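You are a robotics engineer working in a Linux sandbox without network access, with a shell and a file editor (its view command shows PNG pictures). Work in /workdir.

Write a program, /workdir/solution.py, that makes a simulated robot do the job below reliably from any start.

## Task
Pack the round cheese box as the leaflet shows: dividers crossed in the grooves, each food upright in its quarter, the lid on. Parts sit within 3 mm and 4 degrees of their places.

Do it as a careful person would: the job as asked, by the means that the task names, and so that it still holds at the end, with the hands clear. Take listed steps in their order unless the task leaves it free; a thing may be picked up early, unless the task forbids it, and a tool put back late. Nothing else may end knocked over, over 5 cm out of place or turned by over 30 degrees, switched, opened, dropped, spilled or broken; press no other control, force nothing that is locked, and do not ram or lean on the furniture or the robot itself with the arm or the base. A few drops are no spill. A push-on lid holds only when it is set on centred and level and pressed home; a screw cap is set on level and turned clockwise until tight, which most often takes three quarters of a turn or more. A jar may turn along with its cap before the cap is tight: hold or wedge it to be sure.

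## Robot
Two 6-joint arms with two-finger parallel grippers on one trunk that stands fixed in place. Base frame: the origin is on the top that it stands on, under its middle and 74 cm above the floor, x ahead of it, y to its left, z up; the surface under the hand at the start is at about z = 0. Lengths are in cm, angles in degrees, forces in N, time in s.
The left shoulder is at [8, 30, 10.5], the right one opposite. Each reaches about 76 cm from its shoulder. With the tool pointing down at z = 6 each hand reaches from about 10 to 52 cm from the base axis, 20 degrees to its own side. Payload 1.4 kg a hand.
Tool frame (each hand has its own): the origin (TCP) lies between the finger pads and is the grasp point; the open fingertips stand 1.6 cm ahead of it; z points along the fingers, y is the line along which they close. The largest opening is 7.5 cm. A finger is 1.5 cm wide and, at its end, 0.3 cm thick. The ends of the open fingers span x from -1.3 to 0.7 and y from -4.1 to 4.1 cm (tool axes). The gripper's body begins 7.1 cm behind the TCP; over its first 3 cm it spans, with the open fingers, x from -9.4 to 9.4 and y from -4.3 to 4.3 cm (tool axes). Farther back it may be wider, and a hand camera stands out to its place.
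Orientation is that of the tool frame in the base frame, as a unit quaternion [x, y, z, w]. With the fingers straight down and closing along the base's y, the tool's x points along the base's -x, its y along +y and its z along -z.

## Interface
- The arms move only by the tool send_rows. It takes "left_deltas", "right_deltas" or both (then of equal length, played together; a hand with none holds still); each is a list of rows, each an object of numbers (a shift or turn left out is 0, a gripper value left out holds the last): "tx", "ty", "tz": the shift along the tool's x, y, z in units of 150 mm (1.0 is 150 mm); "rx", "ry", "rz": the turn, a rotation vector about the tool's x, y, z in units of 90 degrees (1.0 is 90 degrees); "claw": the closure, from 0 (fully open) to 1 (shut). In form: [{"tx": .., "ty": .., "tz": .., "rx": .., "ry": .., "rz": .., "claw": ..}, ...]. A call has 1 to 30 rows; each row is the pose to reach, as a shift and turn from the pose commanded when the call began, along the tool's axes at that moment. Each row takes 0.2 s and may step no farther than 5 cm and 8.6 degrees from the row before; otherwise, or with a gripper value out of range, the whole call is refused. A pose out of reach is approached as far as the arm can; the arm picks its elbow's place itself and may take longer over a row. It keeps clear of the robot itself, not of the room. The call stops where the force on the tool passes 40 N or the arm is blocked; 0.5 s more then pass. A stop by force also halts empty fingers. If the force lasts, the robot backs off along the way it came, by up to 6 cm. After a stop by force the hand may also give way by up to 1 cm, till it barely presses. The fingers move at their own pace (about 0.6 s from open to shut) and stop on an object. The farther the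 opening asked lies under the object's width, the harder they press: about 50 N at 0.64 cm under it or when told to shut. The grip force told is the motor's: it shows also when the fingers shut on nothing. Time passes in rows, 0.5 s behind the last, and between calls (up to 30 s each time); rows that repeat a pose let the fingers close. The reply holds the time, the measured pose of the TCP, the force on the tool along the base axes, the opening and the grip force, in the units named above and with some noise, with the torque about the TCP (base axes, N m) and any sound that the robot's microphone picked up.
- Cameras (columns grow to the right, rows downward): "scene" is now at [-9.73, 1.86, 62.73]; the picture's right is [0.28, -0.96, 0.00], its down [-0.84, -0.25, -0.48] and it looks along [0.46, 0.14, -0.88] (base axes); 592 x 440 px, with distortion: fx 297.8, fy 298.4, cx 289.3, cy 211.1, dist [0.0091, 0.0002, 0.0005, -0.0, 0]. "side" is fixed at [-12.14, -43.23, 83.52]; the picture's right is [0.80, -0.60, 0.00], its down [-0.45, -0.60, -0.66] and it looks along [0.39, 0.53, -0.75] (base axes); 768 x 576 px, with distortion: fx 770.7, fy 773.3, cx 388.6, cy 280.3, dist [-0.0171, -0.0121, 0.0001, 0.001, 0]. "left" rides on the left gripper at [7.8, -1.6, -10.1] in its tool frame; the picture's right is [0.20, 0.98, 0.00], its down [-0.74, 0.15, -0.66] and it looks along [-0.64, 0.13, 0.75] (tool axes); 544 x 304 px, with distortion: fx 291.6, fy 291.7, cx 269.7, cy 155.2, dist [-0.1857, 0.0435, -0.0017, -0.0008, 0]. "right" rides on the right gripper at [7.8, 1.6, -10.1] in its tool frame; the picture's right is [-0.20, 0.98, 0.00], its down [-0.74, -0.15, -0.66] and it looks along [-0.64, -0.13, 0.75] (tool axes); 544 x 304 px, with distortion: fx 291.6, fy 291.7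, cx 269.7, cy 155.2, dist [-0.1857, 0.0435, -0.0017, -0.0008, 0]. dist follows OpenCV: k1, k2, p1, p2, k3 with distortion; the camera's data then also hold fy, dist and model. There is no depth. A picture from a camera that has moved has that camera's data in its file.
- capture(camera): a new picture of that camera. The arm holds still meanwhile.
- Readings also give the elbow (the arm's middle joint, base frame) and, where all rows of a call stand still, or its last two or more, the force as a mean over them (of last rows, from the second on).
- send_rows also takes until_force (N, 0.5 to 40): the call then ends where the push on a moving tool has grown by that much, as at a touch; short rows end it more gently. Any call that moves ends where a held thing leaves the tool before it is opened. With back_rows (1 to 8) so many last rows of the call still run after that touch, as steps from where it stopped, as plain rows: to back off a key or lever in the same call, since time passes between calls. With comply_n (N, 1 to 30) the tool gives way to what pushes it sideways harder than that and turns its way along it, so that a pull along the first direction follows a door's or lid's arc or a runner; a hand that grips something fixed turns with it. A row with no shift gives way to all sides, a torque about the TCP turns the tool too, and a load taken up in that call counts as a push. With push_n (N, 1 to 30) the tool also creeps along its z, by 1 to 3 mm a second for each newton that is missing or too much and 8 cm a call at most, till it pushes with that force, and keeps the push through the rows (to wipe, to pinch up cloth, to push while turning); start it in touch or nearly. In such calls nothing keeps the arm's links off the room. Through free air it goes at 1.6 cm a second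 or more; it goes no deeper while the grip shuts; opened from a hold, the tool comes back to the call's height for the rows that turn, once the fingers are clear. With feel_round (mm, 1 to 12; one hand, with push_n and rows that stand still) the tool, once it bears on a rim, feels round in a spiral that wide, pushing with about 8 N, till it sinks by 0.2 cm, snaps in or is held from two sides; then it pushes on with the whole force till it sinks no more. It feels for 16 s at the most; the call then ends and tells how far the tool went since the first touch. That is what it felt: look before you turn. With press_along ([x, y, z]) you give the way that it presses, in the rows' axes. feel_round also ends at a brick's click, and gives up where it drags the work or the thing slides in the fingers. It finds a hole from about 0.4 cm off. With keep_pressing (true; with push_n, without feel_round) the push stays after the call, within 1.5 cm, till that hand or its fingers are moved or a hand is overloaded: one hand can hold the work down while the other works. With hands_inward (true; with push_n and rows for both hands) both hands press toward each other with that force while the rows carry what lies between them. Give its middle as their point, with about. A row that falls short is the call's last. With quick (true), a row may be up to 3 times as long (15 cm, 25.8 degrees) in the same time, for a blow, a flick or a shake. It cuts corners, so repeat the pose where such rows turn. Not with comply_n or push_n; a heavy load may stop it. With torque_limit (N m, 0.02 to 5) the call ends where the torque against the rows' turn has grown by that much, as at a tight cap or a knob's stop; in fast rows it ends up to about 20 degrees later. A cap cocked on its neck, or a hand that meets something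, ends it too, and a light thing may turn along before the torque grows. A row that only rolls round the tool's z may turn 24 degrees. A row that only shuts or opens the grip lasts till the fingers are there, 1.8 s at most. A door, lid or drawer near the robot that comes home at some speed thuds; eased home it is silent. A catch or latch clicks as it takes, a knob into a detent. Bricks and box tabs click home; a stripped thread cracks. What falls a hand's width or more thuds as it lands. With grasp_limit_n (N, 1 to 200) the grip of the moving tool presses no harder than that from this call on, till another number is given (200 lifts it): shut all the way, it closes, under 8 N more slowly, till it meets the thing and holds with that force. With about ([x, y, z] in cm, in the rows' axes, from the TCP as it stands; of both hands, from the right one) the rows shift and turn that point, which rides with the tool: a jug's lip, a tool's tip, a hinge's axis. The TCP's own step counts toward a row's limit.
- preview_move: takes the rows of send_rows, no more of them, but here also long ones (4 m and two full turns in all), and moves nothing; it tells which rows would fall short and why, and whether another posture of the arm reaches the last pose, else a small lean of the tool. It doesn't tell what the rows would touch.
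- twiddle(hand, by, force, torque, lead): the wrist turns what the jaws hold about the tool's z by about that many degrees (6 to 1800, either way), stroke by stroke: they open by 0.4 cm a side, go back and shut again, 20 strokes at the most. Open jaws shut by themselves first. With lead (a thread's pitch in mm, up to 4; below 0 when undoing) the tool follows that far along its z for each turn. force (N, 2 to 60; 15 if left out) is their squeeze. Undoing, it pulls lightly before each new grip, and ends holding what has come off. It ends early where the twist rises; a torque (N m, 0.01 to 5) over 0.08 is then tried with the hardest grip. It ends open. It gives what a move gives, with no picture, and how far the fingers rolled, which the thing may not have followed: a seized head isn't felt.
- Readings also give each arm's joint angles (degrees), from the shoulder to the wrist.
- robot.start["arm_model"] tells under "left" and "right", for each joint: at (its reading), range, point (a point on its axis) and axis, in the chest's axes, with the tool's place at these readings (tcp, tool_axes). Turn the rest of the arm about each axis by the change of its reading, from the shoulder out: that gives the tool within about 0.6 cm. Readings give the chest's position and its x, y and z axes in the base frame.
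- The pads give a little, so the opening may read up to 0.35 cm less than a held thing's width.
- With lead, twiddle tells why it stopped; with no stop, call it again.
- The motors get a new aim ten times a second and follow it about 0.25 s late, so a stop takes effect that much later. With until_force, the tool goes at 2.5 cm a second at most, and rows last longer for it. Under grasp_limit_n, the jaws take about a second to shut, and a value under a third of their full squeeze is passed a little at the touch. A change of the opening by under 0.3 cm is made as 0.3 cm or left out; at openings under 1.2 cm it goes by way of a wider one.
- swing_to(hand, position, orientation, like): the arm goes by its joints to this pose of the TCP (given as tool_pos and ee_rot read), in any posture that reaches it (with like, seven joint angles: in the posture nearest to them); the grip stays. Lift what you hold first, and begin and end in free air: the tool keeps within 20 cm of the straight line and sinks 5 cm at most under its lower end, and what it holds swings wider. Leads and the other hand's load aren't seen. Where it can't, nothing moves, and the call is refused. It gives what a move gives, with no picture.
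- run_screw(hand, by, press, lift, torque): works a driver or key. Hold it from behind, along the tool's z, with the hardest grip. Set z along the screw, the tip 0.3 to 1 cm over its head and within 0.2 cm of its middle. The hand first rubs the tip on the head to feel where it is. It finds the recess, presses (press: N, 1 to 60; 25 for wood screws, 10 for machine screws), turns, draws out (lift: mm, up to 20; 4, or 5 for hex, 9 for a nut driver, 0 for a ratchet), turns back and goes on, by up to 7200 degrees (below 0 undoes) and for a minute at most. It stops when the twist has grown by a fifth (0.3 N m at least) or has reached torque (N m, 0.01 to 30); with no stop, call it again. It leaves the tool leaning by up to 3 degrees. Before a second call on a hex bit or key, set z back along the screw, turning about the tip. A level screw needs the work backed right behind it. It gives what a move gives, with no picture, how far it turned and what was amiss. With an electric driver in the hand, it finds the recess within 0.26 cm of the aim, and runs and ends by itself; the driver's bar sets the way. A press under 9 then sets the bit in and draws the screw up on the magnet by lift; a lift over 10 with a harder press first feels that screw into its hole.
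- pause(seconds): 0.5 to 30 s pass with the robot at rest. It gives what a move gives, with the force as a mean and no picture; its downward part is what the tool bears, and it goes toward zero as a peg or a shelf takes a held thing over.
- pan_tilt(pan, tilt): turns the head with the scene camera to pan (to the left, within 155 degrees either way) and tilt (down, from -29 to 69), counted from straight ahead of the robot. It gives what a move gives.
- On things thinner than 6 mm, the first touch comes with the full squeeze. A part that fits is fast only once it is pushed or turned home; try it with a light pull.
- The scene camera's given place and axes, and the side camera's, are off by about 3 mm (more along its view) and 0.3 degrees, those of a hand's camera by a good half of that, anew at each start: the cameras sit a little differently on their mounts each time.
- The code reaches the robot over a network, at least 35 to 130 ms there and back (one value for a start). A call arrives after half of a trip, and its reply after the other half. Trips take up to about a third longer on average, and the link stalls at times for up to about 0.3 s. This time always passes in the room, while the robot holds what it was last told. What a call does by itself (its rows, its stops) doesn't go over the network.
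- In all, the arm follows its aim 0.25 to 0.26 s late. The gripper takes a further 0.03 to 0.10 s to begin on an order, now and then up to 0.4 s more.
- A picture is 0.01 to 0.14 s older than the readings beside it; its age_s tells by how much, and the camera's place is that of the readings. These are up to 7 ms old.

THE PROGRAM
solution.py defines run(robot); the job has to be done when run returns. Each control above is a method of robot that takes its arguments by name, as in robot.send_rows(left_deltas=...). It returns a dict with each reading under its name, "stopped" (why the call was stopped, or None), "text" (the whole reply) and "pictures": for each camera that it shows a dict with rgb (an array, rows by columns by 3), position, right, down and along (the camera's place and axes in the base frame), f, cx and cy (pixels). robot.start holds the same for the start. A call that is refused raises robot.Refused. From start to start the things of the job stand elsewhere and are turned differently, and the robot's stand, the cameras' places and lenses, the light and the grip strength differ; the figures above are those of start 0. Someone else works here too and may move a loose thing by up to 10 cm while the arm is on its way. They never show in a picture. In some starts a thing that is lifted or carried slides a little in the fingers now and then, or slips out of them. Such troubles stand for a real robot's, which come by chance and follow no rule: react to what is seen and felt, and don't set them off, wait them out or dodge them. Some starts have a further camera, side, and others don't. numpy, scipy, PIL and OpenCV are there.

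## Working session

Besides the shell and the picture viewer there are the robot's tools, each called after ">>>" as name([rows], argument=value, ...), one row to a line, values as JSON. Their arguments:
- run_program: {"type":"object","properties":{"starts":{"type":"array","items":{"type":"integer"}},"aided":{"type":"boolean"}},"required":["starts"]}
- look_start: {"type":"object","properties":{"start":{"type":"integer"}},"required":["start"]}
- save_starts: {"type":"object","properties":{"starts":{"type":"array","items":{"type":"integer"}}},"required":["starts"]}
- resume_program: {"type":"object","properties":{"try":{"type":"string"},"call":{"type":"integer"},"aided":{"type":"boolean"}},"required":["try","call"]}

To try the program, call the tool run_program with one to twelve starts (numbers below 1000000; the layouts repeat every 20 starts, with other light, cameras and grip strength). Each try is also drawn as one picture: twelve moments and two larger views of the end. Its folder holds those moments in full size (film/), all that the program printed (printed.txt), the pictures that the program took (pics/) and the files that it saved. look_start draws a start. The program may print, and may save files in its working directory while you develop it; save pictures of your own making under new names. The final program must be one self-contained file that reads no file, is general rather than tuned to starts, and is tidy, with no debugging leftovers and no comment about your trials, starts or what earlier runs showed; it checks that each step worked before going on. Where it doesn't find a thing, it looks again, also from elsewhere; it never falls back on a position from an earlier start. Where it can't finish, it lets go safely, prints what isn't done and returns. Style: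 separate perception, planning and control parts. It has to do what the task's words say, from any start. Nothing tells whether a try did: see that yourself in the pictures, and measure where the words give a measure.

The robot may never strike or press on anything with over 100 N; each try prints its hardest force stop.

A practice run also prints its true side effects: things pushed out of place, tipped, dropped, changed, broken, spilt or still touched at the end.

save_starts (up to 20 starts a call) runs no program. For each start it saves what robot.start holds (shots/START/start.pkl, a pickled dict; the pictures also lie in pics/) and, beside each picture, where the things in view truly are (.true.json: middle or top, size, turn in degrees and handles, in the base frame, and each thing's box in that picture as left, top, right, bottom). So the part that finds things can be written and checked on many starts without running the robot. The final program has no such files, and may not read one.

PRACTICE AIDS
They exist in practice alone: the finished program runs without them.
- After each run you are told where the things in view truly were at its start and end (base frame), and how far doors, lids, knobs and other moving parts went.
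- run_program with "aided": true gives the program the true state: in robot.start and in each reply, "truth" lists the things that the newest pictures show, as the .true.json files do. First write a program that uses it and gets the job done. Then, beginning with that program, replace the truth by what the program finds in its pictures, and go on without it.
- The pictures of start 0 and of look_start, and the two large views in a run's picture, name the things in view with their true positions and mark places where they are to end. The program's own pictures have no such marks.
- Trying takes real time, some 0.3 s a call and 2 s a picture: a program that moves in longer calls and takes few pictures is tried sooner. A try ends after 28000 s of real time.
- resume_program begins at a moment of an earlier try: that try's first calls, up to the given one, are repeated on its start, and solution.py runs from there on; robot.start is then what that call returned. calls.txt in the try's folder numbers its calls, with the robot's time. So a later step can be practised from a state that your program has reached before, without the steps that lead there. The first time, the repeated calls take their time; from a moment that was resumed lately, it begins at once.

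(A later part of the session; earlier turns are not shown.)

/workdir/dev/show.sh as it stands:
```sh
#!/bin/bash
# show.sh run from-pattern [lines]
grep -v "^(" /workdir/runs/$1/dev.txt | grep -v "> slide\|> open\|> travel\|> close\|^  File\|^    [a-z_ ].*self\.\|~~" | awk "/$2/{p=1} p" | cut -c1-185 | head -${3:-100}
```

```bash
cd /workdir/dev; ./show.sh 020_start109 "SABOTAGE" 70 | grep -v "obs box\|2 rows"
```

```text
   SABOTAGE A 0 3 9 [40.07 -18.70 4.26]
   #33 t87 r 1 rows   rd [39.30 -21.55 6.20]y79.2 p22.0 r1.3 F [-0 -0 -1] w 1.11 0.1  
   #34 t89 r 4 rows  1.0 rd [39.34 -21.54 6.32]y79.2 p22.0 r1.3 F [-1 0 0] w 0.27 50.3  
   SETBACK the held thing left the tool (sabotage)
> work
 > withdraw
   #35 t91 r 8 rows   rd [39.27 -21.66 12.35]y79.2 p22.0 r1.3 F [-2 1 -2] w 0.27 50.4  
 > pack A
  PIC 11 right #36
    obs A ok n43 q0.57 cnan off [-0.07 0.13 -0.39] [0.1 1.1 -0.2] est [28.80 12.92 10.62] tilt0.5 yaw-179.1 err [0.63 -0.09 2.02] tilt1
  PIC 12 scene #37
    obs A ok n117 q0.86 c0.97 off [0.54 0.48 -1.36] [0.0 2.9 0.1] est [28.29 12.88 8.92] tilt3.0 yaw-179.0 err [0.11 -0.12 0.31] tilt1
  > pass_on A
   SETBACK the divider with its notch up can't be brought to its place
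> work
 > withdraw
   #38 t94 r 3 rows   rd [39.24 -21.69 14.54]y79.2 p22.0 r1.3 F [-2 0 -1] w 0.27 50.6  
 > pack A
  PIC 13 right #39
    obs A ok n48 q0.55 c0.97 off [0.19 -0.13 -0.44] [-0.3 -2.2 0.2] est [28.37 12.88 10.85] tilt1.5 yaw-179.0 err [0.10 -0.13 0.04] tilt1
  PIC 14 scene #40
    obs A ok n116 q0.83 c0.95 off [-0.03 -0.17 0.04] [-0.1 -0.3 -0.0] est [28.39 12.89 10.92] tilt1.3 yaw-179.0 err [0.11 -0.13 0.12] tilt1
  > pass_on A
   SETBACK the divider with its notch up can't be brought to its place
> work
 > withdraw
 > pack A
  PIC 15 right #41
    obs A ok n47 q0.64 c0.98 off [0.38 -0.12 -0.14] [-0.4 -2.8 0.0] est [28.38 12.91 10.88] tilt1.0 yaw-179.1 err [0.10 -0.09 0.06] tilt1
  PIC 16 scene #42
    obs A ok n118 q0.85 c0.96 off [-0.02 -0.14 -0.01] [-0.2 0.0 -0.0] est [28.38 12.92 10.91] tilt0.9 yaw-179.1 err [0.11 -0.09 0.10] tilt1
  > pass_on A
   SETBACK the divider with its notch up can't be brought to its place
> work
 > withdraw
 > pack A
  PIC 17 right #43
    obs A ok n47 q0.63 c0.96 off [0.34 -0.08 -0.04] [-0.2 -2.8 -0.0] est [28.38 12.93 10.88] tilt0.8 yaw-179.2 err [0.10 -0.07 0.06] tilt1
  PIC 18 scene #44
    obs A ok n119 q0.85 c0.97 off [-0.02 -0.12 0.00] [-0.1 0.2 -0.0] est [28.38 12.94 10.90] tilt0.8 yaw-179.2 err [0.11 -0.07 0.08] tilt1
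  > pass_on A
   SETBACK the divider with its notch up can't be brought to its place
> work
 > withdraw
 > pack A
  PIC 19 right #45
    obs A ok n47 q0.65 c0.97 off [0.25 -0.05 -0.04] [-0.2 -1.8 -0.0] est [28.38 12.95 10.88] tilt0.7 yaw-179.2 err [0.10 -0.05 0.07] tilt1
  PIC 20 scene #46
    obs A ok n119 q0.88 c0.96 off [-0.03 -0.13 -0.02] [-0.2 0.1 -0.1] est [28.38 12.95 10.90] tilt0.7 yaw-179.2 err [0.11 -0.05 0.08] tilt1
  > pass_on A
   SETBACK the divider with its notch up can't be brought to its place
> work
 > withdraw
 > pack A
  PIC 21 right #47
    obs A ok n47 q0.65 c0.94 off [0.22 -0.04 -0.03] [-0.1 -1.6 0.0] est [28.38 12.96 10.89] tilt0.7 yaw-179.3 err [0.10 -0.04 0.07] tilt1
  PIC 22 scene #48
    obs A ok n119 q0.85 c0.96 off [-0.04 -0.14 -0.05] [-0.2 0.3 -0.1] est [28.38 12.96 10.90] tilt0.7 yaw-179.3 err [0.11 -0.04 0.08] tilt1
  > pass_on A
   SETBACK the divider with its notch up can't be brought to its place
> work
 > withdraw
 > pack A
  PIC 23 right #49
    obs A ok n47 q0.66 c0.97 off [0.20 -0.03 -0.01] [-0.1 -1.5 0.0] est [28.38 12.96 10.89] tilt0.7 yaw-179.3 err [0.11 -0.04 0.08] tilt1
  PIC 24 scene #50
    obs A ok n119 q0.87 c0.95 off [-0.01 -0.10 0.01] [-0.2 0.1 -0.1] est [28.39 12.96 10.91] tilt0.7 yaw-179.3 err [0.11 -0.04 0.09] tilt1
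  > pass_on A
   SETBACK the divider with its notch up can't be brought to its place
```

View /workdir/runs/020_start109/film.png

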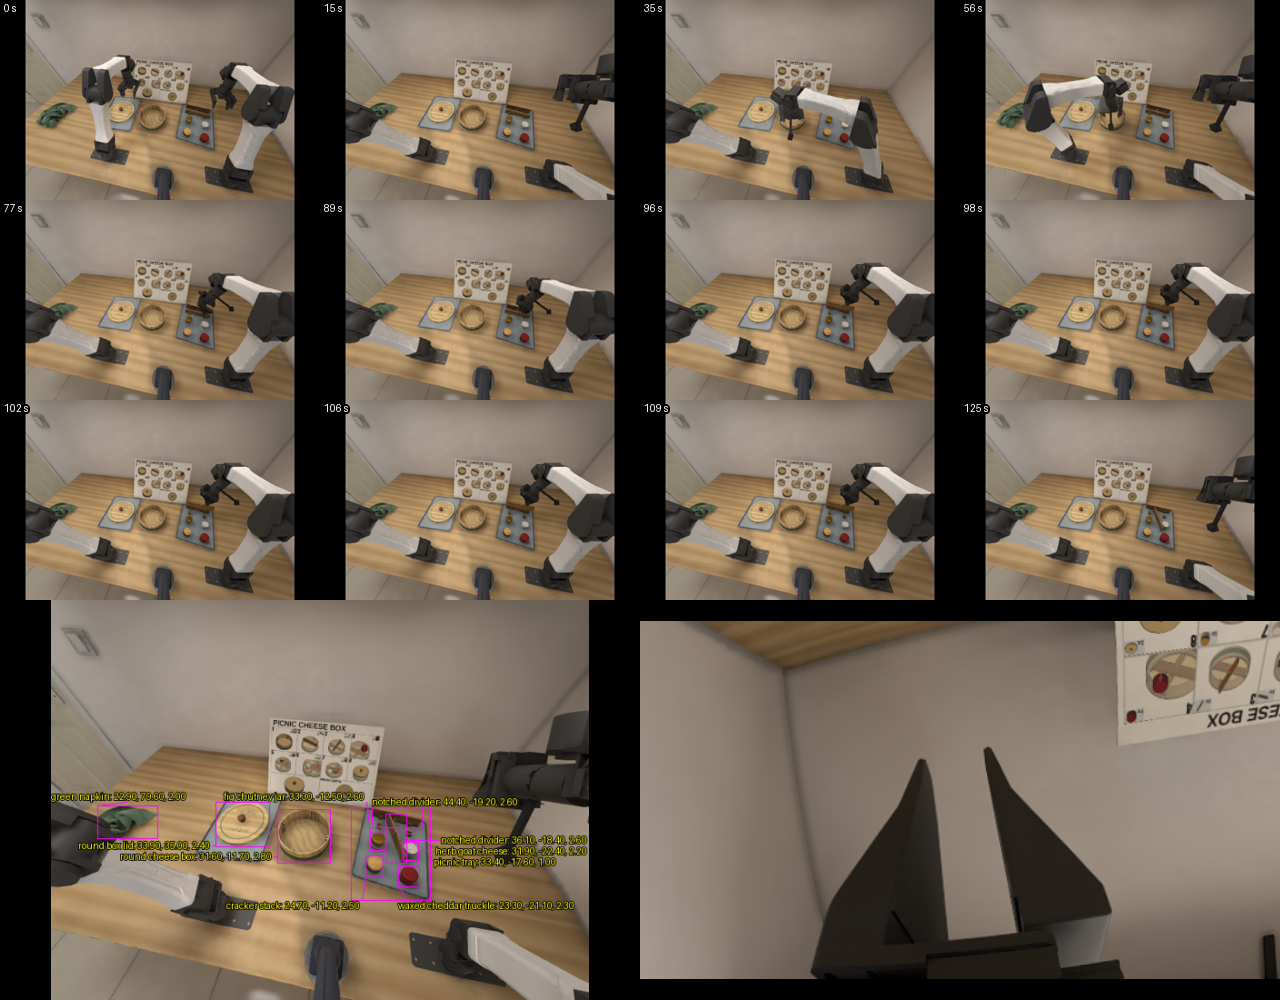

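```bash
cd /workdir; ls; wc -l src/*.py
```

```text
dev
pics
runs
shots
solution.py
src
src_v1
src_v2
src_v3
src_v4
src_v5
start0
   133 src/p0_geometry.py
   555 src/p1_models.py
   630 src/p2_perception.py
   265 src/p3_planning.py
   135 src/p4_control.py
   517 src/p5_job.py
  2235 total
```

```bash
cd /workdir; cat src/p5_job.py
```

```text
# ======================================================================================
# The job
# ======================================================================================

GRIPPED = np.array([0.06, 0.3, 0.04, 1.5, 0.4, 1.5])     # how far the fingers move a part as they close
SET_DOWN = np.array([0.1, 0.1, 0.12, 1, 1, 0.5])         # and as they open
IN_GROOVES = np.array([0.07, 0.04, 0.1, 0.3, 0.3, 0.3])  # how far a divider may be off its seat when let go
FREE = np.inf
DROP = 0.2  # from which a food is let go, so that the floor doesn't hinder its placing
ATTEMPTS = 14


class Job:
    def __init__(self, robot):
        self.belief = Belief(robot.start, {hand: Linkage(robot.start, hand) for hand in HANDS})
        self.vision, self.planner = Vision(robot, self.belief), Planner(self.belief)
        self.arms = {hand: Arm(robot, self.belief, self.planner, hand) for hand in HANDS}
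        self.box, self.leaflet, self.parts = Box(), Leaflet(), leaflet_steps()
        self.dividers, self.foods, self.lid = self.parts[:2], self.parts[2:-1], self.parts[-1]
        self.calibrated = set()  # hands that have had a good look at the box
        self.doubtful = set()    # parts that were lost and have been found again only from afar
        self.origins = {}        # where each part was last picked up
        self.inspected = False

    # ---- looking

    def leeway(self, thing):
        """How far the thing may have shifted unnoticed."""
        if self.belief.carrier[thing] in HANDS:
            return SLIPPED
        return WEDGED if self.belief.carrier[thing] is self.box and thing not in self.foods else NUDGED

    def read(self, view, *subjects, doubt=1.0):
        """Update all that the picture shows; tells for each subject whether it was seen."""
        belief, seen = self.belief, {}
        others = [thing for thing in belief.things()
                  if thing not in (*subjects, self.leaflet, *self.doubtful) and belief.carrier[thing] not in HANDS]
        for thing in sorted([*others, *subjects], key=lambda thing: thing is not self.box):
            seen[thing] = self.vision.observe(view, thing, self.leeway(thing) * doubt * (thing in subjects))
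            if seen[thing] is False and thing in subjects:
                seen[thing] = self.vision.observe(view, thing, 3 * self.leeway(thing)) or False
        return [seen[thing] for thing in subjects]

    def look(self, camera, *subjects, **options):
        return self.read(self.vision.capture(camera), *subjects, **options)

    def expect(self, camera, *subjects, **options):
        for thing, seen in zip(subjects, self.look(camera, *subjects, **options)):
            if seen is False and self.belief.carrier[thing] not in HANDS:
                self.belief.forget(thing)
                raise Setback(f"the {thing.name} is not where it was expected")

    def face(self, hand, target, distance, turn=0, pitch=25):
        """Bring an empty hand's camera to bear on the target; False if that can't be done."""
        viewpoint = None if self.belief.load(hand) else self.planner.viewpoint(hand, target, distance, turn, pitch)
        if viewpoint is not None:
            with suppress(NoRoute):
                self.arms[hand].travel(viewpoint, opening=MAX_OPENING)
                return True
        return False

    def rest(self, hand):
        arm, target = self.arms[hand], self.planner.rest_pose(hand)
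        if np.linalg.norm(arm.pose[:3, 3] - target[:3, 3]) > 4:
            arm.travel(target)

    def vantages(self):
        """Pictures of the table: from the head, then from the hands as they go over it."""
        for hand in HANDS:
            self.rest(hand)
        yield self.vision.overview()
        for hand, bearings in (("left", (60, 20, -20, -55)), ("right", (15, 45))):
            for bearing in bearings:
                if self.face(hand, self.belief.linkages[hand].base + 30 * level(bearing), 32):
                    yield self.vision.capture(hand)
                    yield self.vision.capture("scene")
            self.rest(hand)

    def missing(self):
        return [thing for thing in (self.box, self.leaflet, *self.parts)
                if thing in self.belief.lost or thing not in self.belief.carrier]

    def find(self, view, thing):
        """Look for a missing thing where it last rested, and then everywhere."""
        belief, vision = self.belief, self.vision
        seen_before, dropped = thing in belief.carrier, thing in belief.dropped
        if seen_before and not dropped and vision.observe(view, thing, self.leeway(thing)):
            belief.lost.discard(thing)
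        elif seen_before and thing in self.parts:
            if vision.locate([view], thing, vision.spots(thing)):
                self.doubtful.add(thing)
        elif vision.discover(view, thing):
            if thing is self.box:
                self.box.grooves_known = False
                self.calibrated.clear()
            if thing in self.dividers and all(divider in belief.things() for divider in self.dividers):
                vision.tell_dividers_apart(view, *self.dividers)

    def survey(self):
        """Search for the missing things, and check that the loose ones are where they were."""
        belief = self.belief
        unchecked = [thing for thing in belief.things() if belief.carrier[thing] is None]
        for view in self.vantages():
            for thing in self.missing():
                self.find(view, thing)
            while unchecked:
                thing = unchecked.pop()
                if self.vision.observe(view, thing) is False:
                    belief.forget(thing)
                    self.find(view, thing)
            if not self.missing():
                return
        raise Setback("not to be seen: " + ", ".join(thing.name for thing in self.missing()))

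    def calibrate(self, hand):
        """Let the hand look at the box from a few sides, which tells the errors of its readings."""
        self.rest(other_hand(hand))
        for turn, pitch, distance in ((0, 22, 27), (40, 15, 23), (-40, 25, 24)):
            if self.face(hand, self.belief.middle(self.box), distance, turn, pitch):
                self.expect(hand, self.box)
                if not self.box.grooves_known:
                    self.vision.find_grooves(self.vision.capture(hand), self.box)
        if not self.box.grooves_known:
            raise Setback("the grooves of the box are not to be seen")
        self.calibrated.add(hand)

    def examine(self, part):
        """Tell from several sides how a part has come to rest, and check that from one more."""
        belief, vision = self.belief, self.vision
        middle, spots = belief.middle(part), vision.spots(part)
        hand = self.planner.nearest_hand(middle)
        self.rest(other_hand(hand))
        views = []
        for camera, turn in (("scene", None), (hand, -70), (hand, 70), (hand, 35), (hand, -25)):
            if camera == "scene" or self.face(hand, middle, 26, turn, 15 - abs(turn) / 7):
                views.append(vision.capture(camera))
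                self.read(views[-1])
        if vision.locate(views, part, spots[np.linalg.norm((spots - middle)[:, :2], axis=1) < 6]):
            if part in self.dividers:
                vision.find_notch(views, part)
            self.face(hand, belief.middle(part), 16 + part.radius, 20, 25)
            if self.look(hand, part)[0]:
                self.doubtful.discard(part)
                return
        vision.mistaken.append((part, middle))
        belief.forget(part)
        raise Setback(f"the {part.name} is not where it seemed to be")

    def inspect(self):
        """Look at the foods in the box from several sides."""
        hand, unseen = self.planner.nearest_hand(self.belief.middle(self.box)), set(self.foods)
        self.rest(other_hand(hand))
        for turn in (70, 0, -70):
            if self.face(hand, self.belief.middle(self.box) + Z, 21, turn, 5):
                box_seen, *seen = self.look(hand, self.box, *self.foods)
                if box_seen is False:
                    raise Setback("the box is not where it was expected")
                unseen -= {food for food, sight in zip(self.foods, seen) if sight}
        for food in unseen:
            self.belief.forget(food)
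        if unseen:
            raise Setback("not in its quarter: " + ", ".join(food.name for food in unseen))

    def confirm(self, hand, part):
        """Look from a corner of the cross whether a divider or the lid is home."""
        T = self.belief.place(self.box)
        corner = heading(T[:, 0]) + 45 - heading(T[:3, 3] - self.belief.linkages[hand].base)
        self.face(hand, T[:3, 3], 28, wrap(corner, 90))
        self.expect(hand, self.box, part)
        if not self.fits(part):
            raise Setback(f"the {part.name} is not home")

    def seat(self, part):
        return self.belief.place(self.box) @ part.seat

    def misfit(self, part):
        """How far the part is from its seat: sideways, in height and in degrees."""
        T = invert(part.seat) @ self.belief.relative(part, self.box)
        turn = abs(wrap(heading(T[:, 0]), part.symmetry)) if part.symmetry else 0
        return np.array([np.hypot(*T[:2, 3]), T[2, 3], np.hypot(tilt_of(T), turn)])

    def fits(self, part, allowance=1.0):
        return (self.misfit(part) < allowance * np.array(part.tolerance)).all()

    def is_in_box(self, part):
        return part in self.belief.things() and self.belief.carrier[part] is self.box

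    def is_packed(self, part, allowance=1.0):
        return self.is_in_box(part) and self.fits(part, allowance)

    # ---- taking and releasing a part

    def transfer(self, part, carrier, sigma):
        self.belief.hand_over(part, carrier, sigma)
        self.belief.dropped.discard(part)
        self.box.filled = {divider.yaw for divider in self.dividers if self.is_in_box(divider)}

    def take(self, part, grasp, back, far):
        """Close in on the part from this far in the direction back, looking on the way, and grip it."""
        belief, arm, hand = self.belief, self.arms[grasp.hand], grasp.hand
        belief.hand_over(part, belief.carrier[part], turn=grasp.turn)

        def target(distance=0.0):
            return pose(p=distance * back) @ belief.place(part) @ grasp.grip

        width, squeeze, sway = grasp.kind.width, grasp.kind.squeeze, grasp.kind.sway
        near = ((apply(belief.place(part), part.hull()) - apply(target(), TIP[None])) @ back).max() + 0.9
        arm.travel(target(far), opening=MAX_OPENING)
        self.expect(hand, part)
        opening = self.planner.opening(hand, target(), part, width)
        arm.slide(target(near), opening=opening)
        self.expect(hand, part, doubt=0.2)
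        arm.settle(target(near), (opening - width) / 8)
        arm.slide(target(), 0.8)
        arm.settle(target(), 0.13)
        blocked = dot(arm.pose[:3, 3] - target()[:3, 3], back) > 0.6
        if not blocked:
            arm.close(width, squeeze)
        if blocked or not arm.holds():
            arm.open(opening)
            if belief.carrier[part] not in HANDS:
                belief.forget(part)
            raise Setback(f"the fingers did not get hold of the {part.name}")
        self.transfer(part, hand, GRIPPED + (0, 0, 0, sway, 0, 0))
        slid = twist(untwist(belief.relative(part, hand) @ grasp.grip) * (1, 0, 1, 0, 1, 0))
        belief.constrain(part, hand, slid, [FREE, 0.02, FREE, sway, FREE, 0.25], grasp.grip)

    def pull_free(self, divider):
        """Drag a lying divider, by the fingertips on its face, to where the fingers can go round it."""
        touch, way = self.planner.drag(divider)
        if touch is not None:
            arm, T = self.arms[touch.hand], self.belief.place(divider) @ touch.turn @ touch.grip
            self.rest(other_hand(touch.hand))
            arm.travel(raised(T, self.planner.free_height()), opening=touch.kind.width + divider.play[0])
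            arm.slide(raised(T, 0.6))
            arm.settle(raised(T, 0.6), 0.2)
            arm.push(T, 6)
            arm.stroke(way)
            self.lift(touch.hand)

    def pick(self, part):
        """Grip the part where it rests, if possible in a way that also does for its seat."""
        belief, planner = self.belief, self.planner
        if part in self.doubtful:
            self.examine(part)
        self.origins[part] = origin = belief.place(part)
        grasp = planner.grasp(part, origin, self.seat(part)) or planner.rescue(part, self.seat(part))
        if grasp is None:
            self.doubtful.add(part)
            if part in self.dividers:
                self.pull_free(part)
            raise Setback(f"no hand could get at the {part.name}")
        self.rest(other_hand(grasp.hand))
        T = origin @ grasp.turn @ grasp.grip
        back = unit(Z - T[2, 1] * T[:3, 1])
        self.take(part, grasp, back, (planner.free_height() + 0.5 - apply(T, TIP[None])[0, 2]) / back[2])

    def lift(self, hand):
        """Rise until the hand and its load are above the things."""
        arm, load = self.arms[hand], self.belief.load(hand)
        low = apply(arm.pose, finger_edges(arm.opening))[:, 2].min()
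        if load:
            low = min(low, lowest(load, self.belief.place(load)) - SAG)
        arm.rise(self.planner.free_height() - low)

    def check_hold(self, part, *also):
        """Make sure that the part is still held, and see how it sits in the fingers."""
        hand = self.belief.carrier[part]
        if not self.arms[hand].holds():
            raise Setback(f"the {part.name} slipped out")
        self.expect(hand, *also, part)

    def is_held_well(self, part):
        return apply(self.belief.relative(self.belief.carrier[part], part), TIP[None])[0, 2] < part.height - 0.6

    def holder(self, part):
        return self.arms[self.belief.carrier[part]]

    def tool_over(self, part, goal, height=0.0):
        """The tool pose that brings the held part to this height over the goal."""
        return raised(goal @ self.belief.relative(self.belief.carrier[part], part), height)

    def carry(self, part, goal, *also):
        height = self.planner.free_height(laden=True) - lowest(part, goal)
        self.holder(part).travel(self.tool_over(part, goal, height))
        self.check_hold(part, *also)

    def let_go(self, part, carrier):
        arm = self.holder(part)
        opening = self.planner.opening(arm.hand, arm.pose, part, arm.span)
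        self.transfer(part, carrier, SET_DOWN)
        arm.open(opening)
        self.lift(arm.hand)

    def stand(self, part, carrier, floor):
        """Release the part, which comes to stand upright on a floor of this height."""
        self.let_go(part, carrier)
        T = self.belief.relative(part, carrier)
        upright = pose(about(Z, heading(T[:, 0])), (*T[:2, 3], floor))
        self.belief.constrain(part, carrier, upright, [FREE, FREE, 0.02, 0.15, 0.15, FREE])

    def set_aside(self, part, place):
        arm, goal = self.holder(part), place @ self.planner.turn_for(part, place)
        self.carry(part, goal)
        arm.slide(self.tool_over(part, goal, DROP), 0.8)
        arm.settle(self.tool_over(part, goal, DROP), 0.15)
        self.stand(part, None, place[2, 3])

    def pass_on(self, part):
        """Hand the part to the other hand, in the air."""
        giver = self.holder(part)
        offer, grasp = self.planner.meeting(part, self.seat(part))
        giver.travel(offer)
        self.check_hold(part)
        self.belief.unsettle(part, GRIPPED)
        self.take(part, grasp, -(self.belief.place(part) @ grasp.turn @ grasp.grip)[:3, 2], STAND_OFF)
        giver.back_off()

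    # ---- seating a part

    def place_food(self, food, turn):
        arm = self.holder(food)

        def target(height):
            return self.tool_over(food, self.seat(food) @ turn, height)

        self.carry(food, self.seat(food) @ turn, self.box)
        arm.slide(target(Box.height - 0.2))
        arm.settle(target(Box.height - 0.2), 0.15)
        self.check_hold(food, self.box)
        arm.slide(target(0.6), 1.0)
        self.look(arm.hand, self.box)
        arm.settle(target(DROP), 0.06)
        self.stand(food, self.box, Box.floor)
        self.look(arm.hand, self.box, food)

    def line_up(self, part, turn, witness="scene"):
        """Hold a divider or the lid exactly over its seat, just short of entering."""
        arm = self.holder(part)

        def target():
            return self.tool_over(part, self.seat(part) @ turn, part.entry - part.seat[2, 3] + 0.5)

        arm.slide(target())
        self.check_hold(part, self.box)
        self.look(witness, self.box, part)
        arm.settle(target(), 0.07)
        if arm.miss(target()) > 0.35:
            raise Setback(f"the {part.name} could not be lined up")

    def witness(self, divider):
        """A camera that sees the held divider from the side, as that of the holding hand does not."""
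        belief, hand = self.belief, other_hand(self.belief.carrier[divider])
        middle, normal = belief.middle(divider), belief.place(divider)[:3, 1]
        if abs(unit(belief.head[:3, 3] - middle) @ normal) > 0.35 and self.look("scene", divider)[0]:
            return "scene"
        broadside = wrap(heading(normal) - heading(middle - belief.linkages[hand].base), 180)
        return hand if self.face(hand, middle - 3 * Z, 28, broadside, 35) else "scene"

    def enter(self, divider, turn, witness):
        """Lower the divider until its corners are in the grooves; False if it catches."""
        entry = divider.entry - Box.floor
        self.belief.unsettle(divider, SLIPPED)
        self.look(witness, self.box, divider)
        self.line_up(divider, turn, witness)
        self.holder(divider).slide(self.tool_over(divider, self.seat(divider) @ turn, entry - 1), 0.5)
        self.check_hold(divider, self.box)
        self.look(witness, self.box, divider)
        _, height, angle = self.misfit(divider)
        return height < entry - 0.5 and angle < 2.5

    def place_divider(self, divider, turn):
        arm = self.holder(divider)
        self.carry(divider, self.seat(divider) @ turn, self.box)
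        self.expect("scene", self.box)
        witness = self.witness(divider)
        for force in (5, 8, 12):
            if self.enter(divider, turn, witness):
                arm.push(self.tool_over(divider, self.seat(divider) @ turn), force)
                self.look(arm.hand, self.box, divider)
            if self.misfit(divider)[1] < divider.height / 4:
                self.let_go(divider, self.box)
                self.belief.put(divider, divider.seat, IN_GROOVES, self.box)
                self.rest(other_hand(arm.hand))
                self.confirm(arm.hand, divider)
                self.belief.put(divider, divider.seat, IN_GROOVES, self.box)
                return
            self.lift(arm.hand)
        raise Setback(f"the {divider.name} did not go into its grooves")

    def lid_is_on(self):
        return (self.misfit(self.lid) < (self.lid.tolerance[0], 0.6, 3)).all()

    def place_lid(self, lid, turn):
        self.carry(lid, self.seat(lid) @ turn, self.box)
        self.expect("scene", self.box)
        for force in (20, 25, 30):
            self.line_up(lid, turn)
            self.press_lid(self.tool_over(lid, self.seat(lid) @ turn), force)
            if self.lid_is_on():
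                self.leave_lid()
                return
        raise Setback("the lid did not go on")

    def press_lid(self, home, force):
        arm = self.holder(self.lid)
        arm.push(home, force)
        self.look(arm.hand, self.lid)

    def leave_lid(self):
        hand = self.belief.carrier[self.lid]
        self.let_go(self.lid, self.box)
        self.confirm(hand, self.lid)

    def pack(self, part):
        """Bring the part to its seat; where one grip won't do, by way of a tray or of the other hand."""
        belief, planner = self.belief, self.planner
        place = self.place_food if part in self.foods else self.place_lid if part is self.lid else self.place_divider
        for _ in range(4):
            if belief.carrier[part] not in HANDS:
                self.pick(part)
            if part is self.lid and self.lid_is_on():
                self.press_lid(raised(self.holder(part).pose, -self.misfit(part)[1]), 32)
                return self.leave_lid()
            self.lift(belief.carrier[part])
            self.rest(other_hand(belief.carrier[part]))
            self.check_hold(part)
            if part in self.dividers:
                self.look("scene", part)
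            turn = planner.turn_for(part, self.seat(part)) if self.is_held_well(part) else None
            if turn is not None:
                return place(part, turn)
            spot = None
            if part not in self.dividers:
                spot = planner.relay(part, self.seat(part), self.origins[part], self.vision.bare_spots(part))
            if spot is None:
                self.pass_on(part)
            else:
                self.set_aside(part, spot)
        raise Setback(f"the {part.name} can't be brought to its place")

    # ---- the whole job

    def withdraw(self):
        """Take both hands away from whatever they were doing, and note what they have lost."""
        belief = self.belief
        for hand, arm in self.arms.items():
            if belief.load(hand) and not arm.holds():
                belief.forget(belief.load(hand))
        for hand, arm in self.arms.items():
            if not belief.load(hand) and np.linalg.norm(belief.relative(hand, other_hand(hand))[:3, 3]) < STAND_OFF + 1:
                arm.back_off()
            if not (belief.load(hand) is self.lid and self.lid_is_on()):
                with suppress(Setback):
                    self.lift(hand)

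    def work(self):
        """Do whatever is still to be done."""
        self.withdraw()
        if self.missing() or not any(self.belief.load(hand) for hand in HANDS):
            self.survey()
        for hand in reversed(HANDS):
            if hand not in self.calibrated and not self.belief.load(hand):
                self.calibrate(hand)
        for part in self.dividers + self.foods:
            if not (self.is_packed(part) if part in self.dividers else self.is_in_box(part)):
                self.pack(part)
                self.planner.variety = 0
        if not self.inspected:
            for allowance in (0.7, 0.8, 1.0):
                self.inspect()
                astray = [food for food in self.foods if not self.fits(food, allowance)]
                if not astray:
                    break
                for food in astray:
                    self.pack(food)
            self.inspected = True
        if not self.is_packed(self.lid):
            self.pack(self.lid)
        for hand in HANDS:
            self.rest(hand)
        self.expect("scene", self.lid)

    def give_up(self):
        """Put back whatever is held, lowering it until it touches, and tell what is left undone."""
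        undone = [part.name for part in self.parts if not self.is_packed(part, 1.2)]
        print("Not done:", ", ".join(undone) or "the last check")
        for hand, arm in self.arms.items():
            load = self.belief.load(hand)
            if load:
                with suppress(Setback):
                    self.lift(hand)
                    self.carry(load, self.origins[load])
                with suppress(Setback):
                    arm.push(raised(arm.pose, TRAY_FLOOR - lowest(load, self.belief.place(load))), 3)
                with suppress(Setback):
                    self.let_go(load, None)
            with suppress(Setback):
                self.lift(hand)
                self.rest(hand)

    def run(self):
        for arm in self.arms.values():
            yaw = tool_angles(arm.pose)[0]
            arm.slide(tool_pose(arm.pose[:3, 3] - 14 * level(yaw) + 2 * Z, yaw, 10), 3)
        for _ in range(ATTEMPTS):
            try:
                self.work()
                return
            except Setback as setback:
                print(f"Setback: {setback}")
                self.planner.variety += 0.3
        self.give_up()


def run(robot):
    Job(robot).run()
```

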